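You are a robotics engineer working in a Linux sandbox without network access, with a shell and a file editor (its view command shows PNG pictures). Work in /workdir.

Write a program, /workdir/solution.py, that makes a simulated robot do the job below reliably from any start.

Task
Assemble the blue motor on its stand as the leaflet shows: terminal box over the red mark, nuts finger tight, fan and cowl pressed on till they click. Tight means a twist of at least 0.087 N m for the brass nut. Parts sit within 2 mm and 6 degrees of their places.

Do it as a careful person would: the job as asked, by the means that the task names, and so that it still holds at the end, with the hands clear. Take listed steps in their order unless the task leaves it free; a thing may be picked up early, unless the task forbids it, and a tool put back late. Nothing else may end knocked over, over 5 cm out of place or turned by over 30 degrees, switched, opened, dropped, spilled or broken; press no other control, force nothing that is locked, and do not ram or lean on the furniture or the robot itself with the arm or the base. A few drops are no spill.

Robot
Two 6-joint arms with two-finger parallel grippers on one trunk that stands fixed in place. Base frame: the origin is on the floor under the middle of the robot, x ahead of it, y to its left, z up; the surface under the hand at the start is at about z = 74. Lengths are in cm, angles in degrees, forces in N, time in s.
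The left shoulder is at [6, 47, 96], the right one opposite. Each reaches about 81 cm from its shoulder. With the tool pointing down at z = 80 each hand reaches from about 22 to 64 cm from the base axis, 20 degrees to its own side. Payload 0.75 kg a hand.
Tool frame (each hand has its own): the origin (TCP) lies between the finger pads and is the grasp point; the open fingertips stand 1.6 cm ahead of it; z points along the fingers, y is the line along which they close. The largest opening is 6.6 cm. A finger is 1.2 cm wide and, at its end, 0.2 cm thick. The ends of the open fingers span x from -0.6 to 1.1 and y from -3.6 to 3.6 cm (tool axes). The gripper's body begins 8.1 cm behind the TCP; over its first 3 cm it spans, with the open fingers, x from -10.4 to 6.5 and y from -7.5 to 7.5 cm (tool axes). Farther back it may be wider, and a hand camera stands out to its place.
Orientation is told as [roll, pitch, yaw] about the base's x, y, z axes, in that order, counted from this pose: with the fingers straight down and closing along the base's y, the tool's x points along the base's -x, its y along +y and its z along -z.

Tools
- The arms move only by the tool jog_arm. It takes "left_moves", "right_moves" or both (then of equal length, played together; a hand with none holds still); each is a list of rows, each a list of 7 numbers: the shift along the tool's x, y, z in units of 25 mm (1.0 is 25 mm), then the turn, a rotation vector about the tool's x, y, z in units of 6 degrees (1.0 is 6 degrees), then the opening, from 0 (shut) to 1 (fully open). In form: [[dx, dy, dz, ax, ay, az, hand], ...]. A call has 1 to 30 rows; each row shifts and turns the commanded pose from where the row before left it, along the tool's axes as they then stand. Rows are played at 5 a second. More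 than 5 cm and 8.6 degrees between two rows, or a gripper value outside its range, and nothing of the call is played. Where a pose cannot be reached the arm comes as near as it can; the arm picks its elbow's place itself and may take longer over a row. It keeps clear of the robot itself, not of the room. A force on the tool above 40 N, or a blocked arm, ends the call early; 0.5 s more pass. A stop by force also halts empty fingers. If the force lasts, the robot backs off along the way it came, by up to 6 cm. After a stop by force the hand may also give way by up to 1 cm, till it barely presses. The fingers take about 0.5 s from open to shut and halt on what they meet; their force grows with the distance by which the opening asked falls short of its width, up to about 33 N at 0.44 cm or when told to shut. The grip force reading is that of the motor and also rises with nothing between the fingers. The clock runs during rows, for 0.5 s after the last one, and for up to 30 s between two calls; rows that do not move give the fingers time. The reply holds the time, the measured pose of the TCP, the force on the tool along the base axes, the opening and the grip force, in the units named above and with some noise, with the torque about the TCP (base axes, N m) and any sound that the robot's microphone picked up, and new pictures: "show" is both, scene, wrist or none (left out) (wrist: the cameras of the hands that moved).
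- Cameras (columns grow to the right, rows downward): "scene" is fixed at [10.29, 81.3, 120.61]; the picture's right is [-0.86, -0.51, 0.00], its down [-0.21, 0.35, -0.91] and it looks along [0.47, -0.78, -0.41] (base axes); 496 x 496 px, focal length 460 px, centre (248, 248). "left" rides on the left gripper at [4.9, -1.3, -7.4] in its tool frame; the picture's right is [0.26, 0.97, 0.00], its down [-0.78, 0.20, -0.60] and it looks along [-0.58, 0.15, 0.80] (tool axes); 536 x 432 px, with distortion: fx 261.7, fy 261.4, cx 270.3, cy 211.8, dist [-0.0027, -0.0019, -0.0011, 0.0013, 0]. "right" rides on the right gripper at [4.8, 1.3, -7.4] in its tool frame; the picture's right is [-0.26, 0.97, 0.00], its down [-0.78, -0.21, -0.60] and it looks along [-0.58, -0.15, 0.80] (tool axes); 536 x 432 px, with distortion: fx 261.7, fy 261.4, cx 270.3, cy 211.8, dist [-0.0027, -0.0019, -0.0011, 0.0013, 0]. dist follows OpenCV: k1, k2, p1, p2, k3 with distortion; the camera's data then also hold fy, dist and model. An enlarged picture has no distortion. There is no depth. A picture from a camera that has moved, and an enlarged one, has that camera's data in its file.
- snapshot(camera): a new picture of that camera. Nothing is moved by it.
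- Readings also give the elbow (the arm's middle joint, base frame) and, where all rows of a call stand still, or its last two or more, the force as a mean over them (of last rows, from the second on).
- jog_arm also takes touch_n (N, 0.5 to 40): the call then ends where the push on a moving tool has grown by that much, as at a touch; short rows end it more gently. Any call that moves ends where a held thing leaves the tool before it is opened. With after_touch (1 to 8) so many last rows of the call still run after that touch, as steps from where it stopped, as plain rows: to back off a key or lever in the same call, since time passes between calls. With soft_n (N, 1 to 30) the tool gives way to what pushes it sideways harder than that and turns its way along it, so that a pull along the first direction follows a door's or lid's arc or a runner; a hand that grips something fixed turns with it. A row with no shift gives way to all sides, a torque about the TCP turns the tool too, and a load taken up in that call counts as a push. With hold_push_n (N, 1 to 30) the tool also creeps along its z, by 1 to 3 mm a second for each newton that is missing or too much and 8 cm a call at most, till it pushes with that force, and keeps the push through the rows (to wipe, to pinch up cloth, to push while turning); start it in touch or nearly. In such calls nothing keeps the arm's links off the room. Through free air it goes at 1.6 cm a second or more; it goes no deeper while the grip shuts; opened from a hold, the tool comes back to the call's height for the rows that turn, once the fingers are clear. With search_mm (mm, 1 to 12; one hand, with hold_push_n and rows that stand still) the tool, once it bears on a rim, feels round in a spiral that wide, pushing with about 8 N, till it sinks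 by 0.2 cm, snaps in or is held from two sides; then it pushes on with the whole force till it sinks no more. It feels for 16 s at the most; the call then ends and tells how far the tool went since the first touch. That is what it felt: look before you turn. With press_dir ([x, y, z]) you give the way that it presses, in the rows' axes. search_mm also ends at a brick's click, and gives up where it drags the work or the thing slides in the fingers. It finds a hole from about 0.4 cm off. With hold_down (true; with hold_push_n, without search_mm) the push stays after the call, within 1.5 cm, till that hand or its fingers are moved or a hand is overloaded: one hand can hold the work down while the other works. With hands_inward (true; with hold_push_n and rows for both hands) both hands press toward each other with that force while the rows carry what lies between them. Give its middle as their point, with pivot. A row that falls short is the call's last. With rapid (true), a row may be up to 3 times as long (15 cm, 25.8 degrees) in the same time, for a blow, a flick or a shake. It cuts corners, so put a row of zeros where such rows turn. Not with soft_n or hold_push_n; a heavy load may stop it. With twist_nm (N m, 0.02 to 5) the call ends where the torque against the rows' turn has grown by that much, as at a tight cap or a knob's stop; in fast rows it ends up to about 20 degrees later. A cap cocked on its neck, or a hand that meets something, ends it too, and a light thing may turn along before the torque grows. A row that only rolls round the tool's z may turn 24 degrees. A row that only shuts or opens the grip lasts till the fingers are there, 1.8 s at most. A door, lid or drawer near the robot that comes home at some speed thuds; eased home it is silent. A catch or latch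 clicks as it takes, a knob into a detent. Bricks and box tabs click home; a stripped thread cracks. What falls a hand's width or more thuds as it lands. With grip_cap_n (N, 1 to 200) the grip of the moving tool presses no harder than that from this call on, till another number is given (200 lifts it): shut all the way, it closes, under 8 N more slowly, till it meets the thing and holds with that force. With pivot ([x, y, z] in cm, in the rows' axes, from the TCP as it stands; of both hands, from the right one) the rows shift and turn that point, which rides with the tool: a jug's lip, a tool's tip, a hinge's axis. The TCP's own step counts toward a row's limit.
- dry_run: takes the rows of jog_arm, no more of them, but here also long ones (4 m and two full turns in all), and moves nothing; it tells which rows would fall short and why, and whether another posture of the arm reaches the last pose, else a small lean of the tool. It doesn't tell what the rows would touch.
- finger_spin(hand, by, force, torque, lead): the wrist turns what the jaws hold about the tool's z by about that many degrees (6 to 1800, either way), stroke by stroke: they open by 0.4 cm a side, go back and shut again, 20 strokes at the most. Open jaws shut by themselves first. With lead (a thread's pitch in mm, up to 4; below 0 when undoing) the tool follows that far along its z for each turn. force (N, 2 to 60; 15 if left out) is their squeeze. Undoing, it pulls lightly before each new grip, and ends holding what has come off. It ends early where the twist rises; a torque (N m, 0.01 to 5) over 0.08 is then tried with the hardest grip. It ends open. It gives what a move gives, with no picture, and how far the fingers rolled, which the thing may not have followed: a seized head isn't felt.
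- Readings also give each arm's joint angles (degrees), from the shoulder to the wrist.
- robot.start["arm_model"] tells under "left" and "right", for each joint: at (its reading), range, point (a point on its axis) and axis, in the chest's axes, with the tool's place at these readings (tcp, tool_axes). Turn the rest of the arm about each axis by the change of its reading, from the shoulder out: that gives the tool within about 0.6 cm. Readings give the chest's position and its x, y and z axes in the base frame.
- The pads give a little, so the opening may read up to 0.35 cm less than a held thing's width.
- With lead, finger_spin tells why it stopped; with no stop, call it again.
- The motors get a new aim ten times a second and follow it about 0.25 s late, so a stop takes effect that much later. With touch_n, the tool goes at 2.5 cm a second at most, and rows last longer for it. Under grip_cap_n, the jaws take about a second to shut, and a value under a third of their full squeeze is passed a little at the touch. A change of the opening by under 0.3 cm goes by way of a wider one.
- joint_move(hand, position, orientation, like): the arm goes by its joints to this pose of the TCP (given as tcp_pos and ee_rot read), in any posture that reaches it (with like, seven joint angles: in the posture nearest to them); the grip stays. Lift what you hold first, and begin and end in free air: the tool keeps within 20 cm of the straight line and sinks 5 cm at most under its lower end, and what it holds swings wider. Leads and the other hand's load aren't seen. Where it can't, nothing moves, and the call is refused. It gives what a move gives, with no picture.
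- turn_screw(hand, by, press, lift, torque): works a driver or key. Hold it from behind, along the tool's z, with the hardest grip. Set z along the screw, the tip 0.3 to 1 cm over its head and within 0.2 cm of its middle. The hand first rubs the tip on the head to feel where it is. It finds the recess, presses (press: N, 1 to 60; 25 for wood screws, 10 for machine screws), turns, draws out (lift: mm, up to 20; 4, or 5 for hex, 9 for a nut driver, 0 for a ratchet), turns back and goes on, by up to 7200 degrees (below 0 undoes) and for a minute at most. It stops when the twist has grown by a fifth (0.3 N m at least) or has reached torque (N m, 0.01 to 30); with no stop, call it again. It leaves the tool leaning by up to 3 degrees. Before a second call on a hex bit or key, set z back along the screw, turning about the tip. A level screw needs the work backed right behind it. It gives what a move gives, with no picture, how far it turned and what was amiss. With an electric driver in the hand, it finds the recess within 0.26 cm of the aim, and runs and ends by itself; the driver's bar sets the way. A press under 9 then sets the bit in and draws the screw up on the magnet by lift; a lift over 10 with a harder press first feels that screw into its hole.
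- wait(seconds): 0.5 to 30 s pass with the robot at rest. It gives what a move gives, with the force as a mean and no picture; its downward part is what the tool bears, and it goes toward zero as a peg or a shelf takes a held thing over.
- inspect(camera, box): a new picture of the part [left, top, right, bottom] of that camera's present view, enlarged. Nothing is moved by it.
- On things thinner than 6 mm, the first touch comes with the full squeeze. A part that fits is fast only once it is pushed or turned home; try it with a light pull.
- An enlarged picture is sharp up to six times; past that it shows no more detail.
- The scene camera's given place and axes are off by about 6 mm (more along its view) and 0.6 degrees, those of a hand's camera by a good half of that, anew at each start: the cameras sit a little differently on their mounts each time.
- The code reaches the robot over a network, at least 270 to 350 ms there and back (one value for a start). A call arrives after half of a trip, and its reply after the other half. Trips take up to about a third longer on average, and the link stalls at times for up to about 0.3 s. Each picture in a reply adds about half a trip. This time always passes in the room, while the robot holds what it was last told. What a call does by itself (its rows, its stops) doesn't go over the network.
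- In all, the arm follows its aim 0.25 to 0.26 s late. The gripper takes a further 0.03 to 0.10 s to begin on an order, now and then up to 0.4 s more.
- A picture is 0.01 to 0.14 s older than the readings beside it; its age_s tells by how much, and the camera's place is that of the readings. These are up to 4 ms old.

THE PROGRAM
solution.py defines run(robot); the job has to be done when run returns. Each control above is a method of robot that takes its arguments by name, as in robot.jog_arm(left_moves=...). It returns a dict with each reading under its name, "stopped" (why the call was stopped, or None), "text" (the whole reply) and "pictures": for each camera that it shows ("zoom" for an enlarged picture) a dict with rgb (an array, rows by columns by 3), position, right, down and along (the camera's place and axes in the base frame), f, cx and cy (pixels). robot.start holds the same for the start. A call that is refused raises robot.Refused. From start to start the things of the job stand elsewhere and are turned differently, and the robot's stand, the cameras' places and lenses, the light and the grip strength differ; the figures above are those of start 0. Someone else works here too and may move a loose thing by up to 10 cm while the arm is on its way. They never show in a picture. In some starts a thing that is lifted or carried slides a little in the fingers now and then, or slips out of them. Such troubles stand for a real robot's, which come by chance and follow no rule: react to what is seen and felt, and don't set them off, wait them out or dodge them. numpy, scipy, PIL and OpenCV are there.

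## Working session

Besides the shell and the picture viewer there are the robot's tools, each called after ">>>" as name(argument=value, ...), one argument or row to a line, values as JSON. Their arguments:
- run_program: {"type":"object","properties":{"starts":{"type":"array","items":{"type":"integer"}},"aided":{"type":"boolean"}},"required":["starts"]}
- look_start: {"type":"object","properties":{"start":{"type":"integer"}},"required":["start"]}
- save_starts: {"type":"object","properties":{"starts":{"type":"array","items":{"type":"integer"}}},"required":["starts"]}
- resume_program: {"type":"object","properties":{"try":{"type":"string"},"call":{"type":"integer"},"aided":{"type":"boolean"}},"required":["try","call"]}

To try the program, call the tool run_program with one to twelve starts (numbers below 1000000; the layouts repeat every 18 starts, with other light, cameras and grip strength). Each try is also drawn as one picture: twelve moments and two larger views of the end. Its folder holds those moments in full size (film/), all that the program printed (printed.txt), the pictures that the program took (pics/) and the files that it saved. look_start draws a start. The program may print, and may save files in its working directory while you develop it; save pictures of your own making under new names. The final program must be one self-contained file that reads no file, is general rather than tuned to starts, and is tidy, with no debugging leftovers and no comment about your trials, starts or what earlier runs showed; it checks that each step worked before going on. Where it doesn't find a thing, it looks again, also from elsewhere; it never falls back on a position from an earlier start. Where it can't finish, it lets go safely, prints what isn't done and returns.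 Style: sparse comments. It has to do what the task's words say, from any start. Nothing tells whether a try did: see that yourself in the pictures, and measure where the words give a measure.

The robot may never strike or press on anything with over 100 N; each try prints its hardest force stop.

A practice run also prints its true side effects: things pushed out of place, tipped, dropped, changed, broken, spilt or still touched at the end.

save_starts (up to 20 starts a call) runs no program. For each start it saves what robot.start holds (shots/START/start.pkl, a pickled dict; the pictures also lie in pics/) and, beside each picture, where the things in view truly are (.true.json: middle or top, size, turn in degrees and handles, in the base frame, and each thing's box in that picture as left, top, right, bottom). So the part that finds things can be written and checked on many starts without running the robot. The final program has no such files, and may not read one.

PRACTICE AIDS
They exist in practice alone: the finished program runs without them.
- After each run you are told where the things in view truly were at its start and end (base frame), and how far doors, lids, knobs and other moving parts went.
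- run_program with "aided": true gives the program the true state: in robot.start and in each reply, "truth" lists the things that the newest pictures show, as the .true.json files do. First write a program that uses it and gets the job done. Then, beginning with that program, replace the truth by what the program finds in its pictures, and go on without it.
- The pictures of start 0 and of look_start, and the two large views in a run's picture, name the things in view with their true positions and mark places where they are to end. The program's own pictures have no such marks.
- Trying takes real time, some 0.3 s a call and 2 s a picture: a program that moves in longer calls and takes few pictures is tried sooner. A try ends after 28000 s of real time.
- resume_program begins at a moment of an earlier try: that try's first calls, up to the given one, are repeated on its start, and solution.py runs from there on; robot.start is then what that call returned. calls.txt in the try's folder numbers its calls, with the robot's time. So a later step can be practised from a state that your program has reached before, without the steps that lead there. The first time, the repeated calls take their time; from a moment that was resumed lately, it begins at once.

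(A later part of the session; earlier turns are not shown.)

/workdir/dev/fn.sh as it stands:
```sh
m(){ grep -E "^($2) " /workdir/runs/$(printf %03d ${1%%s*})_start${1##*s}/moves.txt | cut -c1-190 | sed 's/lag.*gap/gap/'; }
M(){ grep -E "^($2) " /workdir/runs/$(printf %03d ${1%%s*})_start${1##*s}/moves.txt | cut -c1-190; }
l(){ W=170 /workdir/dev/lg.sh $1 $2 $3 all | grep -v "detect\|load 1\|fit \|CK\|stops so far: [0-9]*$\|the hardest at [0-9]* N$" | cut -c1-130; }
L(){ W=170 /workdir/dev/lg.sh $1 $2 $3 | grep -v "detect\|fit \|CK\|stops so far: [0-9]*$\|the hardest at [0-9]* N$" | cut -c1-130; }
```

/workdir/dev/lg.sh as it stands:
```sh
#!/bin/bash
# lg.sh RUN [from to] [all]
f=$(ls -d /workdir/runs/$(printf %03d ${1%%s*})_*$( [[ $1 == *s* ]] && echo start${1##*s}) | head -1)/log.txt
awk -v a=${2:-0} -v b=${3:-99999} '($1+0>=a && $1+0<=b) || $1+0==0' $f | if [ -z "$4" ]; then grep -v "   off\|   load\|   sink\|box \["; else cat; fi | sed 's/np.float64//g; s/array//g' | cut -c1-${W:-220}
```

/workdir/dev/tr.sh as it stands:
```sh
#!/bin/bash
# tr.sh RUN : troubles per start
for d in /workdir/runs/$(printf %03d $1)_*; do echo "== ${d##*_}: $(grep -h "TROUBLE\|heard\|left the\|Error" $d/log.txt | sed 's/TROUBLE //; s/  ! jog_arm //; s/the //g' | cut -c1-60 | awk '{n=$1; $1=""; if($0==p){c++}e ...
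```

>>> run_program(
  starts=[270,288,237,239,241,243,247,250,253,262,266,255],
)

```text
start 270: the program ran to its end; ended at 2866 s after 1526 calls; force stops 5, the hardest at 40 N; side effects: none; picture: runs/063_start270/film.png
truly, at the start (base frame, cm): rotor middle [72.8, 35.4, 76.0], turned 0.0 degrees; spacer ring middle [52.2, 39.9, 75.9], turned -94.0 degrees; ball bearing middle [51.4, 33.9, 75.4], turned -94.0 degrees; ball bearing middle [50.9, 28.0, 75.4], turned -94.0 degrees; stator middle [64.6, -4.9, 77.3], turned 96.0 degrees; end shield middle [61.3, -21.4, 75.1], turned -104.0 degrees; run capacitor middle [48.5, 17.4, 76.6], turned 70.0 degrees; tie rod washer middle [56.1, 40.8, 76.0], turned -94.0 degrees; tie rod washer middle [55.7, 36.0, 76.0], turned -94.0 degrees; tie rod washer middle [55.4, 31.2, 76.0], turned -94.0 degrees; tie rod washer middle [55.0, 26.4, 76.0], turned -94.0 degrees; cooling fan middle [74.3, 40.5, 75.0], turned -65.0 degrees; fan cowl middle [48.4, -18.2, 76.1], turned -112.0 degrees; brass nut middle [48.2, 39.7, 75.5], turned -107.0 degrees; brass nut middle [46.3, 25.4, 75.5], turned 108.0 degrees; brass nut middle [47.1, 33.3, 75.5], turned 111.0 degrees
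truly, at the end (base frame, cm): ball bearing middle [59.6, 8.0, 78.9], turned -138.0 degrees; stator middle [58.7, 6.6, 81.4], turned -90.0 degrees; end shield middle [59.6, 8.1, 85.4], turned -91.0 degrees; run capacitor middle [59.5, 2.3, 82.2], turned 97.0 degrees; tie rod washer middle [63.3, 4.3, 85.4], turned -46.0 degrees; tie rod washer middle [55.9, 4.3, 85.4], turned -112.0 degrees; tie rod washer middle [55.9, 11.7, 85.4], turned -101.0 degrees; fan cowl middle [59.6, 8.1, 87.4], turned -77.0 degrees; brass nut middle [63.3, 11.7, 86.0], turned -17.0 degrees; brass nut middle [55.9, 4.3, 86.0], turned 101.0 degrees; brass nut middle [63.3, 4.3, 86.0], turned -173.0 degrees; brass nut middle [55.9, 11.7, 86.0], turned -95.0 degrees; new brush unit middle [46.5, -48.8, 75.6], turned -82.0 degrees; new brush unit middle [46.5, -53.2, 75.6], turned -90.0 degrees; spares tray middle [46.6, -51.0, 74.4], turned -86.0 degrees; peg board middle [51.7, 33.8, 75.2], turned -95.0 degrees
The motor is assembled.

start 288: the program ran to its end; ended at 3076 s after 1697 calls; force stops 0; side effects: none; picture: runs/063_start288/film.png
truly, at the start (base frame, cm): rotor middle [72.8, 35.4, 76.0], turned 0.0 degrees; spacer ring middle [52.2, 39.9, 75.9], turned -94.0 degrees; ball bearing middle [51.4, 33.9, 75.4], turned -94.0 degrees; ball bearing middle [50.9, 28.0, 75.4], turned -94.0 degrees; stator middle [64.6, -4.9, 77.3], turned 96.0 degrees; end shield middle [61.3, -21.4, 75.1], turned -104.0 degrees; run capacitor middle [48.5, 17.4, 76.6], turned 70.0 degrees; tie rod washer middle [56.1, 40.8, 76.0], turned -94.0 degrees; tie rod washer middle [55.7, 36.0, 76.0], turned -94.0 degrees; tie rod washer middle [55.4, 31.2, 76.0],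 turned -94.0 degrees; tie rod washer middle [55.0, 26.4, 76.0], turned -94.0 degrees; cooling fan middle [74.3, 40.5, 75.0], turned -65.0 degrees; fan cowl middle [48.4, -18.2, 76.1], turned -112.0 degrees; brass nut middle [48.2, 39.7, 75.5], turned -107.0 degrees; brass nut middle [46.3, 25.4, 75.5], turned 108.0 degrees; brass nut middle [47.1, 33.3, 75.5], turned 111.0 degrees
truly, at the end (base frame, cm): rotor middle [59.6, 8.0, 81.5], turned -15.0 degrees; stator middle [58.8, 6.5, 81.4], turned -90.0 degrees; end shield middle [59.6, 8.1, 85.4], turned -91.0 degrees; run capacitor middle [59.6, 2.2, 82.2], turned 80.0 degrees; tie rod washer middle [55.9, 4.4, 85.4], turned -115.0 degrees; tie rod washer middle [63.2, 4.3, 85.4], turned -15.0 degrees; cooling fan middle [59.6, 8.0, 87.6], turned -95.0 degrees; fan cowl middle [59.6, 8.1, 87.4], turned -77.0 degrees; brass nut middle [63.3, 11.7, 86.0], turned -16.0 degrees; brass nut middle [55.9, 4.3, 86.0], turned 89.0 degrees; brass nut middle [63.3, 4.3, 86.0], turned -172.0 degrees; brass nut middle [55.9, 11.7, 86.0], turned -93.0 degrees; new brush unit middle [46.5, -48.8, 75.6], turned -82.0 degrees; new brush unit middle [46.5, -53.2, 75.6], turned -90.0 degrees; spares tray middle [46.6, -51.0, 74.4], turned -86.0 degrees; peg board middle [51.5, 33.9, 75.2], turned -94.0 degrees
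The motor is assembled.

start 237: the program ran to its end; ended at 1840 s after 996 calls; force stops 0; side effects: none; picture: runs/063_start237/film.png
truly, at the start (base frame, cm): rotor middle [48.0, 6.9, 80.7], turned -170.0 degrees; spacer ring middle [36.7, 29.0, 75.9], turned -101.0 degrees; ball bearing middle [35.2, 23.2, 75.4], turned -101.0 degrees; ball bearing middle [34.0, 17.3, 75.4], turned -101.0 degrees; stator middle [51.8, -25.9, 77.3], turned -133.0 degrees; end shield middle [36.1, -19.9, 75.1], turned -99.0 degrees; run capacitor middle [31.4, -4.7, 76.6], turned 168.0 degrees; tie rod washer middle [40.7, 29.5, 76.0], turned -101.0 degrees; tie rod washer middle [39.7, 24.8, 76.0], turned -101.0 degrees; tie rod washer middle [38.8, 20.1, 76.0], turned -101.0 degrees; tie rod washer middle [37.9, 15.3, 76.0], turned -101.0 degrees; cooling fan middle [49.5, 26.7, 75.0], turned -112.0 degrees; fan cowl middle [36.1, -32.8, 76.1], turned -168.0 degrees; brass nut middle [32.8, 31.0, 75.5], turned -101.0 degrees; brass nut middle [31.9, 26.3, 75.5], turned -84.0 degrees; brass nut middle [33.7, 14.0, 75.5], turned -91.0 degrees
truly, at the end (base frame, cm): rotor middle [44.6, -2.0, 81.5], turned -171.0 degrees; spacer ring middle [44.5, -2.0, 78.3], turned -87.0 degrees; ball bearing middle [44.6, -2.0, 84.9], turned -153.0 degrees; ball bearing middle [44.6, -2.0, 78.9], turned -128.0 degrees; stator middle [43.7, -3.5, 81.4], turned -90.0 degrees; end shield middle [44.6, -2.0, 85.4], turned -90.0 degrees; run capacitor middle [44.6, -7.8, 82.2], turned -163.0 degrees; tie rod washer middle [40.9, 1.7, 85.4], turned -118.0 degrees; tie rod washer middle [40.9, -5.7, 85.4], turned -176.0 degrees; tie rod washer middle [48.2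, -5.7, 85.4], turned -26.0 degrees; tie rod washer middle [48.3, 1.6, 85.4], turned -109.0 degrees; cooling fan middle [44.6, -2.0, 87.6], turned -126.0 degrees; fan cowl middle [44.6, -2.0, 87.4], turned -156.0 degrees; brass nut middle [48.3, -5.7, 86.0], turned -160.0 degrees; brass nut middle [40.9, 1.7, 86.0], turned -68.0 degrees; brass nut middle [48.3, 1.7, 86.0], turned -93.0 degrees
The motor is assembled.

start 239: the program ran to its end; ended at 1998 s after 1117 calls; force stops 0; side effects: none; picture: runs/063_start239/film.png
truly, at the start (base frame, cm): rotor middle [61.3, 13.2, 80.7], turned 38.0 degrees; spacer ring middle [35.6, 32.0, 75.9], turned -79.0 degrees; ball bearing middle [36.4, 26.0, 75.4], turned -79.0 degrees; ball bearing middle [37.6, 20.1, 75.4], turned -79.0 degrees; stator middle [55.7, -8.7, 77.3], turned -154.0 degrees; end shield middle [55.4, -30.7, 75.1], turned 119.0 degrees; run capacitor middle [29.6, -7.2, 76.6], turned 4.0 degrees; tie rod washer middle [39.1, 33.9, 76.0], turned -79.0 degrees; tie rod washer middle [40.1, 29.2, 76.0], turned -79.0 degrees; tie rod washer middle [41.0, 24.5, 76.0], turned -79.0 degrees; tie rod washer middle [42.0, 19.8, 76.0], turned -79.0 degrees; cooling fan middle [54.1, 41.9, 75.0], turned -91.0 degrees; fan cowl middle [36.4, -22.3, 76.1], turned 93.0 degrees; brass nut middle [31.3, 32.3, 75.5], turned -79.0 degrees; brass nut middle [32.2, 27.6, 75.5], turned -62.0 degrees; brass nut middle [33.2, 22.9, 75.5], turned -45.0 degrees
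truly, at the end (base frame, cm): ball bearing middle [49.6, 8.1, 78.9], turned -92.0 degrees; ball bearing middle [49.6, 8.1, 84.9], turned -88.0 degrees; stator middle [48.7, 6.6, 81.4], turned -91.0 degrees; end shield middle [49.6, 8.1, 85.4], turned 180.0 degrees; run capacitor middle [49.5, 2.3, 82.2], turned 5.0 degrees; tie rod washer middle [45.9, 4.4, 85.4], turned -115.0 degrees; tie rod washer middle [53.3, 11.7, 85.4], turned -91.0 degrees; tie rod washer middle [53.3, 4.3, 85.4], turned -94.0 degrees; tie rod washer middle [46.0, 11.7, 85.4], turned -117.0 degrees; fan cowl middle [49.6, 8.1, 87.4], turned 124.0 degrees; brass nut middle [53.3, 4.3, 86.0], turned 21.0 degrees; brass nut middle [45.9, 11.7, 86.0], turned -74.0 degrees; brass nut middle [53.3, 11.7, 86.0], turned -22.0 degrees; brass nut middle [45.9, 4.3, 86.0], turned 8.0 degrees; new brush unit middle [36.5, -48.8, 75.6], turned -82.0 degrees; new brush unit middle [36.5, -53.2, 75.6], turned -90.0 degrees
The motor is assembled.

start 241: the program ran to its end; ended at 2050 s after 1120 calls; force stops 0; side effects: none; picture: runs/063_start241/film.png
truly, at the start (base frame, cm): rotor middle [58.3, 12.1, 80.7], turned 136.0 degrees; spacer ring middle [37.8, 36.1, 75.9], turned -92.0 degrees; ball bearing middle [37.2, 30.2, 75.4], turned -92.0 degrees; ball bearing middle [36.9, 24.2, 75.4], turned -92.0 degrees; stator middle [48.4, -12.2, 77.3], turned -169.0 degrees; end shield middle [33.1, -8.7, 75.1], turned 6.0 degrees; run capacitor middle [31.0, 10.3, 76.6], turned 88.0 degrees; tie rod washer middle [41.7, 37.2, 76.0], turned -92.0 degrees; tie rod washer middle [41.5, 32.4, 76.0], turned -92.0 degrees; tie rod washer middle [41.3, 27.6, 76.0], turned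 -92.0 degrees; tie rod washer middle [41.1, 22.8, 76.0], turned -92.0 degrees; cooling fan middle [53.4, 37.5, 75.0], turned -94.0 degrees; fan cowl middle [40.6, -28.7, 76.1], turned 179.0 degrees; brass nut middle [33.7, 37.5, 75.5], turned -92.0 degrees; brass nut middle [34.1, 34.1, 75.5], turned -62.0 degrees; brass nut middle [33.3, 27.9, 75.5], turned -58.0 degrees
truly, at the end (base frame, cm): rotor middle [49.6, 8.0, 81.5], turned 124.0 degrees; ball bearing middle [49.6, 8.0, 78.9], turned -113.0 degrees; stator middle [48.7, 6.5, 81.4], turned -90.0 degrees; end shield middle [49.6, 8.1, 85.4], turned 90.0 degrees; run capacitor middle [49.6, 2.2, 82.2], turned 86.0 degrees; tie rod washer middle [45.9, 4.3, 85.4], turned -126.0 degrees; tie rod washer middle [53.3, 11.8, 85.4], turned -116.0 degrees; tie rod washer middle [53.3, 4.3, 85.4], turned -161.0 degrees; fan cowl middle [49.6, 8.1, 87.4], turned -128.0 degrees; brass nut middle [45.9, 11.7, 86.0], turned -136.0 degrees; brass nut middle [53.3, 4.3, 86.0], turned 19.0 degrees; brass nut middle [53.3, 11.7, 86.0], turned -54.0 degrees; brass nut middle [45.9, 4.3, 86.0], turned 18.0 degrees; new brush unit middle [36.5, -48.8, 75.6], turned -82.0 degrees; new brush unit middle [36.5, -53.2, 75.6], turned -90.0 degrees; spares tray middle [36.6, -51.0, 74.4], turned -86.0 degrees
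The motor is assembled.

start 243: the program ran to its end; ended at 1918 s after 1068 calls; force stops 0; side effects: none; picture: runs/063_start243/film.png
truly, at the start (base frame, cm): rotor middle [53.3, -3.0, 80.7], turned 71.0 degrees; spacer ring middle [31.4, 33.9, 75.9], turned -85.0 degrees; ball bearing middle [31.5, 27.9, 75.4], turned -85.0 degrees; ball bearing middle [32.0, 21.9, 75.4], turned -85.0 degrees; stator middle [46.0, -21.3, 77.3], turned -143.0 degrees; end shield middle [29.2, -5.6, 75.1], turned 35.0 degrees; run capacitor middle [34.7, 4.1, 76.6], turned -177.0 degrees; tie rod washer middle [35.0, 35.4, 76.0], turned -85.0 degrees; tie rod washer middle [35.5, 30.6, 76.0], turned -85.0 degrees; cooling fan middle [44.1, 29.0, 75.0], turned -79.0 degrees; fan cowl middle [29.1, -22.0, 76.1], turned -159.0 degrees; brass nut middle [27.1, 34.7, 75.5], turned -85.0 degrees; brass nut middle [27.1, 30.7, 75.5], turned -124.0 degrees; brass nut middle [27.9, 25.2, 75.5], turned -51.0 degrees; brass nut middle [28.4, 20.4, 75.5], turned -34.0 degrees; motor flange middle [44.6, 3.0, 81.8], turned -90.0 degrees
truly, at the end (base frame, cm): rotor middle [44.6, 3.0, 81.5], turned 73.0 degrees; spacer ring middle [44.5, 2.9, 78.3], turned -89.0 degrees; ball bearing middle [44.6, 3.0, 78.9], turned -91.0 degrees; ball bearing middle [44.6, 3.0, 84.9], turned -90.0 degrees; stator middle [43.8, 1.6, 81.4], turned -90.0 degrees; end shield middle [44.6, 3.0, 85.4], turned 90.0 degrees; run capacitor middle [44.6, -2.8, 82.2], turned -118.0 degrees; tie rod washer middle [40.9, -0.7, 85.4], turned -115.0 degrees; tie rod washer middle [40.8, 6.7, 85.4], turned -115.0 degrees; tie rod washer middle [48.3, 6.6, 85.4], turned -105.0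 degrees; tie rod washer middle [48.2, -0.8, 85.4], turned -132.0 degrees; cooling fan middle [44.6, 3.0, 87.6], turned -94.0 degrees; fan cowl middle [44.6, 3.0, 87.4], turned -127.0 degrees; brass nut middle [48.3, -0.8, 86.0], turned 13.0 degrees; brass nut middle [40.9, 6.7, 86.0], turned -126.0 degrees; brass nut middle [48.3, 6.6, 86.0], turned -40.0 degrees
The motor is assembled.

start 247: the program ran to its end; ended at 2111 s after 1121 calls; force stops 0; side effects: none; picture: runs/063_start247/film.png
truly, at the start (base frame, cm): rotor middle [69.0, 36.4, 80.7], turned 142.0 degrees; spacer ring middle [40.1, 37.7, 75.9], turned -92.0 degrees; ball bearing middle [39.5, 31.7, 75.4], turned -92.0 degrees; ball bearing middle [39.3, 25.7, 75.4], turned -92.0 degrees; stator middle [56.8, -6.3, 77.3], turned -106.0 degrees; end shield middle [41.0, -4.6, 75.1], turned -132.0 degrees; run capacitor middle [42.1, 16.7, 76.6], turned -143.0 degrees; tie rod washer middle [43.9, 38.7, 76.0], turned -92.0 degrees; tie rod washer middle [43.8, 33.9, 76.0], turned -92.0 degrees; tie rod washer middle [43.6, 29.1, 76.0], turned -92.0 degrees; tie rod washer middle [43.4, 24.4, 76.0], turned -92.0 degrees; cooling fan middle [65.3, 45.9, 75.0], turned -67.0 degrees; fan cowl middle [44.0, -22.9, 76.1], turned -26.0 degrees; brass nut middle [35.6, 37.5, 75.5], turned 104.0 degrees; brass nut middle [35.8, 34.2, 75.5], turned -75.0 degrees; brass nut middle [35.6, 29.4, 75.5], turned -58.0 degrees
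truly, at the end (base frame, cm): rotor middle [54.6, 13.1, 81.5], turned 127.0 degrees; ball bearing middle [54.6, 13.1, 78.9], turned -61.0 degrees; ball bearing middle [54.6, 13.1, 84.9], turned -92.0 degrees; stator middle [53.7, 11.6, 81.4], turned -91.0 degrees; end shield middle [54.6, 13.1, 85.4], turned -90.0 degrees; run capacitor middle [54.5, 7.3, 82.2], turned -143.0 degrees; tie rod washer middle [50.8, 9.4, 85.4], turned -126.0 degrees; tie rod washer middle [50.9, 16.8, 85.4], turned -108.0 degrees; tie rod washer middle [58.3, 16.7, 85.4], turned -114.0 degrees; tie rod washer middle [58.2, 9.3, 85.4], turned -117.0 degrees; cooling fan middle [54.6, 13.1, 87.6], turned -97.0 degrees; fan cowl middle [54.6, 13.1, 87.4], turned 40.0 degrees; brass nut middle [58.3, 9.3, 86.0], turned -162.0 degrees; brass nut middle [50.9, 16.7, 86.0], turned -60.0 degrees; brass nut middle [50.9, 9.3, 86.0], turned -57.0 degrees; brass nut middle [58.3, 16.7, 86.0], turned -21.0 degrees
The motor is assembled.

start 250: the program ran to its end; ended at 1954 s after 1117 calls; force stops 0; side effects: none; picture: runs/063_start250/film.png
truly, at the start (base frame, cm): rotor middle [59.6, 27.1, 81.4], turned -93.0 degrees; spacer ring middle [38.3, 35.2, 75.9], turned -69.0 degrees; ball bearing middle [40.1, 29.5, 75.4], turned -69.0 degrees; ball bearing middle [42.3, 23.9, 75.4], turned -69.0 degrees; stator middle [55.7, -12.1, 77.3], turned -168.0 degrees; end shield middle [38.7, -5.4, 75.1], turned -122.0 degrees; run capacitor middle [35.4, 10.1, 76.6], turned 170.0 degrees; tie rod washer middle [41.4, 37.7, 76.0], turned -69.0 degrees; tie rod washer middle [43.2, 33.2, 76.0], turned -69.0 degrees; tie rod washer middle [44.9, 28.7, 76.0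], turned -69.0 degrees; tie rod washer middle [46.7, 24.3, 76.0], turned -69.0 degrees; cooling fan middle [57.8, 40.5, 75.0], turned -96.0 degrees; fan cowl middle [37.4, -18.7, 76.1], turned 88.0 degrees; brass nut middle [34.0, 34.8, 75.5], turned -69.0 degrees; brass nut middle [35.7, 30.3, 75.5], turned -52.0 degrees; brass nut middle [37.5, 25.8, 75.5], turned -35.0 degrees
truly, at the end (base frame, cm): ball bearing middle [49.6, 8.0, 84.9], turned -91.0 degrees; ball bearing middle [49.6, 8.0, 78.9], turned -36.0 degrees; stator middle [48.8, 6.6, 81.4], turned -91.0 degrees; end shield middle [49.6, 8.1, 85.4], turned -91.0 degrees; run capacitor middle [49.6, 2.3, 82.2], turned 169.0 degrees; tie rod washer middle [45.9, 4.3, 85.4], turned -101.0 degrees; tie rod washer middle [53.3, 4.3, 85.4], turned -152.0 degrees; tie rod washer middle [46.0, 11.7, 85.4], turned -85.0 degrees; tie rod washer middle [53.4, 11.6, 85.4], turned -78.0 degrees; fan cowl middle [49.6, 8.1, 87.4], turned 120.0 degrees; brass nut middle [53.3, 4.3, 86.0], turned 21.0 degrees; brass nut middle [45.9, 11.7, 86.0], turned -75.0 degrees; brass nut middle [53.3, 11.7, 86.0], turned -39.0 degrees; brass nut middle [45.9, 4.3, 86.0], turned -10.0 degrees; new brush unit middle [36.5, -48.8, 75.6], turned -82.0 degrees; new brush unit middle [36.5, -53.2, 75.6], turned -90.0 degrees
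The motor is assembled.

start 253: the program ran to its end; ended at 1988 s after 1039 calls; force stops 0; side effects: none; picture: runs/063_start253/film.png
truly, at the start (base frame, cm): rotor middle [56.7, 37.6, 76.0], turned -174.0 degrees; spacer ring middle [32.7, 34.1, 75.9], turned -88.0 degrees; ball bearing middle [32.6, 28.1, 75.4], turned -88.0 degrees; ball bearing middle [32.8, 22.1, 75.4], turned -88.0 degrees; stator middle [56.3, -22.5, 77.3], turned -91.0 degrees; end shield middle [40.0, -12.8, 75.1], turned 5.0 degrees; run capacitor middle [32.2, 2.2, 76.6], turned 110.0 degrees; tie rod washer middle [36.5, 35.5, 76.0], turned -88.0 degrees; tie rod washer middle [36.7, 30.7, 76.0], turned -88.0 degrees; tie rod washer middle [36.9, 25.9, 76.0], turned -88.0 degrees; tie rod washer middle [37.1, 21.1, 76.0], turned -88.0 degrees; cooling fan middle [45.2, 35.8, 75.0], turned -70.0 degrees; fan cowl middle [35.9, -28.2, 76.1], turned -7.0 degrees; brass nut middle [28.5, 34.2, 75.5], turned 42.0 degrees; brass nut middle [28.7, 30.4, 75.5], turned -71.0 degrees; brass nut middle [28.9, 25.6, 75.5], turned -54.0 degrees
truly, at the end (base frame, cm): rotor middle [44.5, 3.0, 81.5], turned 102.0 degrees; spacer ring middle [44.5, 3.0, 78.3], turned -99.0 degrees; ball bearing middle [44.5, 3.0, 78.9], turned -93.0 degrees; ball bearing middle [44.5, 3.0, 84.9], turned -91.0 degrees; stator middle [43.7, 1.6, 81.4], turned -90.0 degrees; end shield middle [44.6, 3.0, 85.4], turned 0.0 degrees; run capacitor middle [44.5, -2.8, 82.2], turned 155.0 degrees; tie rod washer middle [40.9, -0.7, 85.4], turned -114.0 degrees; tie rod washer middle [40.9, 6.7, 85.4], turned -116.0 degrees; tie rod washer middle [48.2, -0.7, 85.4], turned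 -40.0 degrees; tie rod washer middle [48.3, 6.7, 85.4], turned -91.0 degrees; cooling fan middle [44.5, 3.0, 87.6], turned -109.0 degrees; fan cowl middle [44.6, 3.0, 87.4], turned 33.0 degrees; brass nut middle [40.9, 6.7, 86.0], turned 52.0 degrees; brass nut middle [48.3, 6.6, 86.0], turned -45.0 degrees; brass nut middle [48.3, -0.8, 86.0], turned -96.0 degrees
The motor is assembled.

start 262: the program ran to its end; ended at 1881 s after 1038 calls; force stops 0; side effects: none; picture: runs/063_start262/film.png
truly, at the start (base frame, cm): rotor middle [55.7, -1.6, 80.7], turned 167.0 degrees; spacer ring middle [34.5, 23.4, 75.9], turned -83.0 degrees; ball bearing middle [34.8, 17.4, 75.4], turned -83.0 degrees; ball bearing middle [35.5, 11.4, 75.4], turned -83.0 degrees; stator middle [51.2, -32.4, 77.3], turned -44.0 degrees; end shield middle [33.1, -25.7, 75.1], turned 139.0 degrees; run capacitor middle [26.2, -0.3, 76.6], turned -66.0 degrees; tie rod washer middle [38.2, 25.0, 76.0], turned -83.0 degrees; tie rod washer middle [38.7, 20.3, 76.0], turned -83.0 degrees; tie rod washer middle [39.3, 15.5, 76.0], turned -83.0 degrees; tie rod washer middle [39.9, 10.7, 76.0], turned -83.0 degrees; cooling fan middle [50.4, 23.0, 75.0], turned -59.0 degrees; fan cowl middle [33.5, -43.4, 76.1], turned -47.0 degrees; brass nut middle [30.2, 24.1, 75.5], turned -83.0 degrees; brass nut middle [30.8, 19.3, 75.5], turned -66.0 degrees; brass nut middle [31.3, 14.6, 75.5], turned -49.0 degrees
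truly, at the end (base frame, cm): rotor middle [44.6, -6.9, 81.5], turned -163.0 degrees; spacer ring middle [44.6, -6.9, 78.3], turned -146.0 degrees; ball bearing middle [44.6, -7.0, 84.9], turned 170.0 degrees; ball bearing middle [44.6, -7.0, 78.9], turned -90.0 degrees; stator middle [43.8, -8.4, 81.4], turned -91.0 degrees; end shield middle [44.6, -6.9, 85.4], turned 179.0 degrees; run capacitor middle [44.5, -12.7, 82.2], turned -41.0 degrees; tie rod washer middle [40.9, -10.6, 85.4], turned -10.0 degrees; tie rod washer middle [48.3, -10.7, 85.4], turned -13.0 degrees; tie rod washer middle [40.9, -3.2, 85.4], turned -103.0 degrees; tie rod washer middle [48.3, -3.3, 85.4], turned -108.0 degrees; cooling fan middle [44.6, -6.9, 87.6], turned -116.0 degrees; fan cowl middle [44.6, -6.9, 87.4], turned -15.0 degrees; brass nut middle [48.3, -10.7, 86.0], turned -100.0 degrees; brass nut middle [48.3, -3.3, 86.0], turned -95.0 degrees; brass nut middle [40.9, -3.3, 86.0], turned -53.0 degrees
The motor is assembled.

start 266: the program ran to its end; ended at 1897 s after 1040 calls; force stops 0; side effects: none; picture: runs/063_start266/film.png
truly, at the start (base frame, cm): rotor middle [45.0, 6.0, 80.7], turned 24.0 degrees; spacer ring middle [33.1, 22.4, 75.9], turned -86.0 degrees; ball bearing middle [33.1, 16.4, 75.4], turned -86.0 degrees; ball bearing middle [33.8, 7.6, 75.4], turned 83.0 degrees; stator middle [54.6, -24.5, 77.3], turned 173.0 degrees; end shield middle [33.9, -22.0, 75.1], turned -71.0 degrees; run capacitor middle [57.1, -8.7, 76.6], turned 97.0 degrees; tie rod washer middle [36.8, 23.9, 76.0], turned -86.0 degrees; tie rod washer middle [37.1, 19.1, 76.0], turned -86.0 degrees; tie rod washer middle [37.4, 14.3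, 76.0], turned -86.0 degrees; tie rod washer middle [37.8, 9.5, 76.0], turned -86.0 degrees; cooling fan middle [55.3, 22.8, 75.0], turned -123.0 degrees; fan cowl middle [44.1, -40.6, 76.1], turned -140.0 degrees; brass nut middle [28.8, 23.3, 75.5], turned -86.0 degrees; brass nut middle [28.4, 19.7, 75.5], turned -106.0 degrees; brass nut middle [28.8, 12.3, 75.5], turned 113.0 degrees
truly, at the end (base frame, cm): rotor middle [44.6, -7.0, 81.5], turned 7.0 degrees; spacer ring middle [44.6, -7.0, 78.3], turned -160.0 degrees; ball bearing middle [44.6, -7.0, 84.9], turned -94.0 degrees; ball bearing middle [44.6, -7.0, 78.9], turned 118.0 degrees; stator middle [43.8, -8.4, 81.4], turned -90.0 degrees; end shield middle [44.6, -7.0, 85.4], turned -90.0 degrees; run capacitor middle [44.6, -12.8, 82.2], turned 83.0 degrees; tie rod washer middle [40.9, -10.6, 85.4], turned -11.0 degrees; tie rod washer middle [41.0, -3.3, 85.4], turned -100.0 degrees; tie rod washer middle [48.3, -10.7, 85.4], turned -105.0 degrees; tie rod washer middle [48.4, -3.4, 85.4], turned -106.0 degrees; cooling fan middle [44.6, -7.0, 87.6], turned 178.0 degrees; fan cowl middle [44.6, -7.0, 87.4], turned -110.0 degrees; brass nut middle [48.3, -10.7, 86.0], turned -103.0 degrees; brass nut middle [40.9, -3.3, 86.0], turned -1.0 degrees; brass nut middle [48.3, -3.3, 86.0], turned 94.0 degrees
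The motor is assembled.

start 255: the program ran to its end; ended at 2143 s after 1140 calls; force stops 0; side effects: none; picture: runs/063_start255/film.png
truly, at the start (base frame, cm): rotor middle [48.0, 6.9, 80.7], turned -170.0 degrees; spacer ring middle [36.7, 29.0, 75.9], turned -101.0 degrees; ball bearing middle [35.2, 23.2, 75.4], turned -101.0 degrees; ball bearing middle [34.0, 17.3, 75.4], turned -101.0 degrees; stator middle [51.8, -25.9, 77.3], turned -133.0 degrees; end shield middle [36.1, -19.9, 75.1], turned -99.0 degrees; run capacitor middle [31.4, -4.7, 76.6], turned 168.0 degrees; tie rod washer middle [40.7, 29.5, 76.0], turned -101.0 degrees; tie rod washer middle [39.7, 24.8, 76.0], turned -101.0 degrees; tie rod washer middle [38.8, 20.1, 76.0], turned -101.0 degrees; tie rod washer middle [37.9, 15.3, 76.0], turned -101.0 degrees; cooling fan middle [49.5, 26.7, 75.0], turned -112.0 degrees; fan cowl middle [36.1, -32.8, 76.1], turned -168.0 degrees; brass nut middle [32.8, 31.0, 75.5], turned -101.0 degrees; brass nut middle [31.9, 26.3, 75.5], turned -84.0 degrees; brass nut middle [33.7, 14.0, 75.5], turned -91.0 degrees
truly, at the end (base frame, cm): rotor middle [44.6, -2.0, 81.5], turned -170.0 degrees; spacer ring middle [44.6, -2.1, 78.3], turned -89.0 degrees; ball bearing middle [44.6, -2.0, 78.9], turned 180.0 degrees; ball bearing middle [44.6, -2.1, 84.9], turned -99.0 degrees; stator middle [43.7, -3.5, 81.4], turned -90.0 degrees; end shield middle [44.6, -2.1, 85.4], turned -90.0 degrees; run capacitor middle [44.6, -7.8, 82.2], turned -164.0 degrees; tie rod washer middle [48.2, -5.7, 85.4], turned -25.0 degrees; tie rod washer middle [40.8, -5.7, 85.4], turned -180.0 degrees; tie rod washer middle [40.9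, 1.7, 85.4], turned -128.0 degrees; tie rod washer middle [48.3, 1.6, 85.4], turned -115.0 degrees; cooling fan middle [44.6, -2.0, 87.6], turned -126.0 degrees; fan cowl middle [44.6, -2.1, 87.4], turned -150.0 degrees; brass nut middle [48.3, -5.7, 86.0], turned -179.0 degrees; brass nut middle [40.9, 1.7, 86.0], turned -93.0 degrees; brass nut middle [48.3, 1.7, 86.0], turned -37.0 degrees
The motor is assembled.
```

```bash
cd /workdir; cp solution.py sol_063_dev.py; dev/tr.sh 63 | cut -c1-600; grep "passed its limit" runs/063_start270/moves.txt | cut -c1-190; for s in 270 288; do grep "CK step" runs/063_start$s/log.txt | awk '{printf "%s:%s ",$1,$5}'; echo; done
```

```text
== start237:  | 925 heard: snap(x2)
== start239:  | 1022 heard: snap(x2)
== start241:  | 172 end shield is no longer where it was | 1016 heard: snap(x2)
== start243:  | 976 heard: snap(x2)
== start247:  | 1026 heard: snap(x2)
== start250:  | 1024 heard: snap(x2)
== start253:  | 951 heard: snap(x2)
== start255:  | 1061 heard: snap(x2)
== start262:  | 968 heard: snap(x2)
== start266:  | 973 heard: snap(x2)
== start270:  | 148 rotor has been moved | 160 fingers do not get round rotor | 179 left arm does not get there(x2) | 380 end shield is no longer where it was | 1409 heard: snap / stops so far: 5, hardest at 40 N(x2)
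== start288:  | 153 rotor is no longer where it was | 279 stator is no longer where it was | 327 stator has swung in fingers | 588 a washer has slid off tip and leans on its rod | 1579 heard: snap(x2)
175 l rows 12 tcp [72.15 36.29 76.98] lag [-0.   -1.9  -0.57  0.   -0.19 -0.  ] q [ 7. 59. 57. 13. 31. 86.] gap 3.92 F [-1.  0. -1.] M [ 0.01  0.1  -0.02] stopped in row 11 (left hand): the 
178 l rows 75 tcp [70.65 36.51 77.04] lag [ 0.   -1.89 -0.57  0.   -0.19  0.  ] q [ 7. 58. 56. 10. 38. 88.] gap 3.92 F [ 6. -1. -1.] M [ 0.1   0.11 -0.02] stopped in row 6 (left hand): the f
179 l rows 75 tcp [68.89 36.76 77.37] lag [ 0.   -1.88 -0.57  0.   -0.19  0.  ] q [ 7. 57. 55.  9. 46. 90.] gap 3.92 F [ 5. -0. -2.] M [ 0.11  0.16 -0.05] stopped in row 6 (left hand): the f
180 l rows 43 tcp [67.45 37.07 78.74] lag [ 0.   -1.88 -0.57  0.   -0.19  0.  ] q [ 7. 57. 52.  7. 56. 93.] gap 3.92 F [ 4. -0. -3.] M [ 0.03  0.13 -0.01] stopped in row 6 (left hand): the f
181 l rows 42 tcp [66.26 37.19 81.85] lag [ 0.   -1.87 -0.57 -0.   -0.19  0.  ] q [ 7. 56. 47.  7. 67. 94.] gap 3.92 F [ 2. -1. -0.] M [ 0.09  0.14 -0.01] stopped in row 7 (left hand): the f
83:0 116:1 145:2 149:2 160:2 179:2 181:2 232:3 314:4 350:5 381:5 435:6 469:7 520:8 562:9 610:10 824:11 1013:12 1142:13 1383:14 1413:15 1466:16 
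76:0 102:1 132:2 154:2 255:3 280:3 327:3 388:4 423:5 474:6 509:7 589:7 683:8 724:9 769:10 963:11 1189:12 1335:13 1556:14 1584:15 1636:16 
```

```bash
cd /workdir; . dev/fn.sh; l 63s270 145 200 | cut -c1-150 | head -60; M 63s270 "14[6-9]|15[0-9]|16[0-9]|17[0-9]|18[0-9]" | cut -c1-150
```

```text
145 plan rotor 40.57 left 90.00 [40.89  6.11 76.  ]
148 TROUBLE the rotor has been moved
149 plan rotor 43.78 left 90.00 [40.89  6.11 76.  ]
154    off [-0.23  0.07 -4.9 ] [-0.17 -0.24 -0.08] 2.00
155    off [-0.47 -0.02 -3.7 ] [0.21 1.45 0.06] 15.20
156    off [-0.29  0.01 -4.3 ] [0.42 0.82 0.07] -5.30
157    off [-0.31 -0.05 -3.62] [0.76 3.01 0.01] 5.00
158    off [ 0.43 -0.13 -0.8 ] [-0.37 -0.76 -0.51] 3.50
159    off [ 0.03 -0.08 -0.42] [-0.29 -0.54 -0.52] 5.40
160    off [-0.1  -0.07 -0.41] [-0.4  -0.32 -0.44] 8.90
160 TROUBLE the fingers do not get round the rotor
160 plan rotor 43.54 left 80.00 [40.89  6.11 76.  ]
167    off [-0.13  0.22 -4.62] [ 0.08 -0.05  0.56] 2.70
168    off [ 0.24  0.07 -1.57] [ 0.11 -0.7   0.32] 2.70
169    off [ 0.21  0.04 -0.35] [-0.02 -1.06  0.29] 3.90
170    off [-0.05  0.03 -0.26] [ 0.   -0.77  0.32] 5.00
171    off [-0.17 -0.   -0.28] [ 0.26 -0.19  0.24] 8.30
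172    off [-0.17 -0.01 -0.28] [0.31 0.09 0.22] 10.90
173 gap 3.92 for 4.00
173 draw in [0. 0. 0.]
175   ! jog_arm stops so far: 1, the hardest at 40 N / stopped in row 11 (left hand): the force on the tool passed its limit at 40
175 draw in [0. 0. 0.]
177    load 0 0 0.73 0.80 0.85
177 taken [-0.15  0.06  0.15 -0.07 -0.18  0.35] [ 1.9 -0.3 -6.4]
177 bring 150
178   ! jog_arm stops so far: 2, the hardest at 40 N / stopped in row 6 (left hand): the force on the tool passed its limit at 40 
179   ! jog_arm stops so far: 3, the hardest at 40 N / stopped in row 6 (left hand): the force on the tool passed its limit at 40 
179 TROUBLE the left arm does not get there
179 bring 90
180   ! jog_arm stops so far: 4, the hardest at 40 N / stopped in row 6 (left hand): the force on the tool passed its limit at 40 
181   ! jog_arm stops so far: 5, the hardest at 40 N / stopped in row 7 (left hand): the force on the tool passed its limit at 40 
181 TROUBLE the left arm does not get there
181 bring 90
184    load 0 0 0.68 0.51 0.62
184    off [ 0.27  0.17 -0.13] [ 0.71 -1.05  0.01] -0.20
185    off [0.38 0.14 0.7 ] [ 0.36 -1.52  0.01] -1.70
185    sink [ 0.  -0.  -1.2] [-7.5  8.6 -1.7]
186    sink [-0.06  0.08 -0.47] [ 1.2 -0.7 -1.6]
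187    sink [-0.17  0.22 -0.39] [ 0.3 -0.4  6.2]
189 plan rotor 12.43 left 55.00 [ 0.   0.  -3.4]
195    off [-0.23  0.21 -3.66] [-0.26  0.14  0.41] 2.20
196    off [ 0.1   0.04 -1.38] [-0.16 -0.04  0.4 ] 2.80
197    off [ 0.19  0.03 -0.43] [-0.58 -0.54  0.45] 2.90
198    off [ 0.02 -0.   -0.04] [-0.64 -0.54  0.46] 3.20
199 gap 1.34 for 1.40
146 l rows 6 tcp [59.54  8.34 91.77] lag [ 0.06 -2.67 -0.52  0.29  0.02 -0.23] q [37. 55. 32. -3. 69.  7.] gap 4.04 F [ 4. -4. -3.] M [-0.01 -0.19  0.
147 l rows 14 tcp [60.56 34.71 93.99] lag [-0.07 -1.87  0.11 -0.37 -0.5   0.12] q [ 16.  21.  94. -21.  28. -59.] gap 6.60 F [10. -3. -2.] M [0.07 0.1
150 l rows 2 tcp [60.58 34.73 94.24] lag [-0.05 -1.54 -0.78 -0.48 -0.34  0.64] q [ 16.  21.  94. -20.  29. -60.] gap 6.60 F [-2. -0. -4.] M [-0.03 -0.
151 l rows 28 tcp [59.91 35.8  94.08] lag [-0.11 -1.87  0.16 -0.57 -0.41  0.53] q [ 15.  18. 100. -29.  22. 129.] gap 6.60 F [ 9. -3. -2.] M [0.03 0.1
153 l rows 15 tcp [72.35 36.02 81.65] lag [-0.01 -0.44  0.06 -0.61 -0.55  0.64] q [ 12.  51.  67. -23.  21. 120.] gap 5.10 F [-1. -0.  2.] M [0.03 0.1
155 l rows 16 tcp [72.66 36.   80.42] lag [ 0.01  0.97  0.13 -0.48 -0.15  0.67] q [ 11.  53.  67. -27.  17. 125.] gap 5.00 F [-8.  2. 15.] M [-0.04  0
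156 l rows 4 tcp [72.49 35.99 81.04] lag [-0.04 -2.48 -0.09 -1.09 -0.11  0.83] q [ 11.  52.  68. -25.  18. 122.] gap 5.10 F [ 8. -3. -5.] M [-0.02 -0.
157 l rows 14 tcp [72.48 36.05 80.32] lag [-0.   -0.14 -0.03 -1.42 -0.32  1.24] q [ 11.  52.  70. -33.  14. 131.] gap 5.08 F [-1. -1.  5.] M [0.02 0.2
158 l rows 12 tcp [71.83 36.23 77.56] lag [ 0.03 -0.25 -0.83  0.29 -0.48 -0.64] q [ 12.  55.  68. -30.  17. 127.] gap 5.10 F [-6.  3.  4.] M [-0.01  0
159 l rows 5 tcp [72.21 36.12 77.18] lag [ 0.1  -0.17 -0.87  0.41 -0.28 -0.76] q [ 12.  56.  66. -30.  17. 127.] gap 5.10 F [-10.   3.   5.] M [-0.1  
160 l rows 3 tcp [72.33 36.09 77.17] lag [ 0.14  0.13 -0.82  0.26 -0.42 -0.4 ] q [ 12.  56.  66. -30.  17. 128.] gap 5.08 F [-11.   3.   9.] M [-0.03 
161 l rows 9 tcp [72.3  36.17 93.98] lag [-0.08 -2.25 -0.99  0.42  0.   -0.58] q [ 12.  41.  61. -14.  36. 110.] gap 5.10 F [ 1.  0. -4.] M [ 0.03 -0.
163 l rows 8 tcp [61.93 39.34 93.78] lag [-0.11 -1.87 -0.12 -0.11 -0.32 -0.11] q [ 5. 22. 91. 15. 31. 82.] gap 6.60 F [10. -1. -1.] M [ 0.08  0.15 -0.
165 l rows 2 tcp [61.98 39.39 93.93] lag [ 0.04 -1.75 -0.91 -0.05 -0.09 -0.1 ] q [ 5. 22. 91. 14. 31. 82.] gap 6.60 F [ 2.  0. -3.] M [-0.04  0.14 -0.
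166 l rows 16 tcp [73.07 36.03 81.44] lag [ 0.14 -0.19 -0.7  -0.66  0.14  0.72] q [ 7. 55. 56. 13. 32. 85.] gap 5.10 F [-1.  0.  3.] M [ 0.02  0.06 -0
168 l rows 15 tcp [72.75 36.14 78.3 ] lag [-0.06 -0.36 -0.79 -0.08 -0.13 -0.14] q [ 7. 58. 57. 13. 30. 84.] gap 5.10 F [-6.  0.  3.] M [-0.03  0.14  0
169 l rows 6 tcp [72.8  36.16 77.09] lag [-0.12 -0.43 -1.07  0.18 -0.13 -0.4 ] q [ 7. 59. 56. 13. 29. 84.] gap 5.10 F [-11.   0.   4.] M [ 0.07  0.17 
170 l rows 3 tcp [73.05 36.13 77.  ] lag [-0.14 -0.24 -1.08  0.14 -0.02 -0.32] q [ 7. 60. 55. 13. 29. 84.] gap 5.10 F [-13.   1.   5.] M [ 0.06  0.11 
171 l rows 3 tcp [73.16 36.14 77.01] lag [-0.11 -0.28 -0.13  0.08 -0.32 -0.47] q [ 7. 60. 55. 14. 28. 83.] gap 5.12 F [1. 0. 8.] M [ 0.14  0.54 -0.08]
172 l rows 3 tcp [73.16 36.15 77.  ] lag [-0.1  -0.23  0.04  0.06 -0.25 -0.47] q [ 7. 60. 56. 14. 28. 83.] gap 5.10 F [ 1.  0. 11.] M [ 0.1  0.6 -0.1]
173 l rows 1 tcp [73.13 36.16 76.91] lag [-0.13 -0.27 -0.03  0.27 -0.18 -0.81] q [ 7. 60. 56. 14. 28. 84.] gap 3.92 F [1. 0. 5.] M [-0.13  0.06  0.  ]
174 l rows 2 tcp [73.18 36.16 76.9 ] lag [ 0.05 -0.66 -0.26  0.22  0.1  -0.36] q [ 7. 60. 56. 14. 27. 84.] gap 3.92 F [2. 0. 4.] M [-0.11  0.02 -0.02]
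175 l rows 12 tcp [72.15 36.29 76.98] lag [-0.   -1.9  -0.57  0.   -0.19 -0.  ] q [ 7. 59. 57. 13. 31. 86.] gap 3.92 F [-1.  0. -1.] M [ 0.01  0.1  -0
176 l rows 2 tcp [72.15 36.29 76.99] lag [ 0.09 -3.11 -1.06 -0.12  0.    0.17] q [ 7. 59. 57. 13. 31. 86.] gap 3.92 F [ 2. -0. -6.] M [ 0.09 -0.11  0.
178 l rows 75 tcp [70.65 36.51 77.04] lag [ 0.   -1.89 -0.57  0.   -0.19  0.  ] q [ 7. 58. 56. 10. 38. 88.] gap 3.92 F [ 6. -1. -1.] M [ 0.1   0.11 -0
179 l rows 75 tcp [68.89 36.76 77.37] lag [ 0.   -1.88 -0.57  0.   -0.19  0.  ] q [ 7. 57. 55.  9. 46. 90.] gap 3.92 F [ 5. -0. -2.] M [ 0.11  0.16 -0
180 l rows 43 tcp [67.45 37.07 78.74] lag [ 0.   -1.88 -0.57  0.   -0.19  0.  ] q [ 7. 57. 52.  7. 56. 93.] gap 3.92 F [ 4. -0. -3.] M [ 0.03  0.13 -0
181 l rows 42 tcp [66.26 37.19 81.85] lag [ 0.   -1.87 -0.57 -0.   -0.19  0.  ] q [ 7. 56. 47.  7. 67. 94.] gap 3.92 F [ 2. -1. -0.] M [ 0.09  0.14 -0
183 l rows 39 tcp [40.37  0.78 78.91] lag [ 0.21 -1.39 -0.48 -1.18 -0.13  0.77] q [ 53.  48.  69.   0.  50. 142.] gap 3.92 F [ 1. -1. -0.] M [ 0.18  0
185 l rows 3 tcp [40.37  0.81 78.09] lag [ 0.09 -1.58 -1.06 -1.19  0.08  0.69] q [ 53.  49.  68.   0.  50. 142.] gap 3.92 F [-8.  9. -2.] M [-0.1  -0.
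186 l rows 4 tcp [40.42  0.74 77.31] lag [ 0.07 -1.59 -0.07 -1.16 -0.34  0.65] q [ 53.  49.  69.   0.  49. 142.] gap 3.92 F [ 1. -1. -2.] M [0.17 0.06
187 l rows 3 tcp [40.53  0.61 77.15] lag [ 0.09 -0.98  0.1  -1.17 -0.34  0.7 ] q [ 53.  49.  69.   0.  47. 142.] gap 3.92 F [ 0. -0.  6.] M [ 0.24  0.
188 l rows 1 tcp [40.5   0.58 77.15] lag [ 0.15 -0.99  0.11 -1.54 -0.31  0.96] q [ 53.  49.  69.   0.  47. 142.] gap 4.62 F [ 0. -0.  0.] M [ 0.14  0.
189 l rows 7 tcp [40.29  0.66 78.79] lag [ 0.16 -3.2  -0.58 -0.89 -0.16  0.26] q [ 53.  48.  69.   1.  50. 142.] gap 4.62 F [ 0. -1. -4.] M [-0.08 -0.
```

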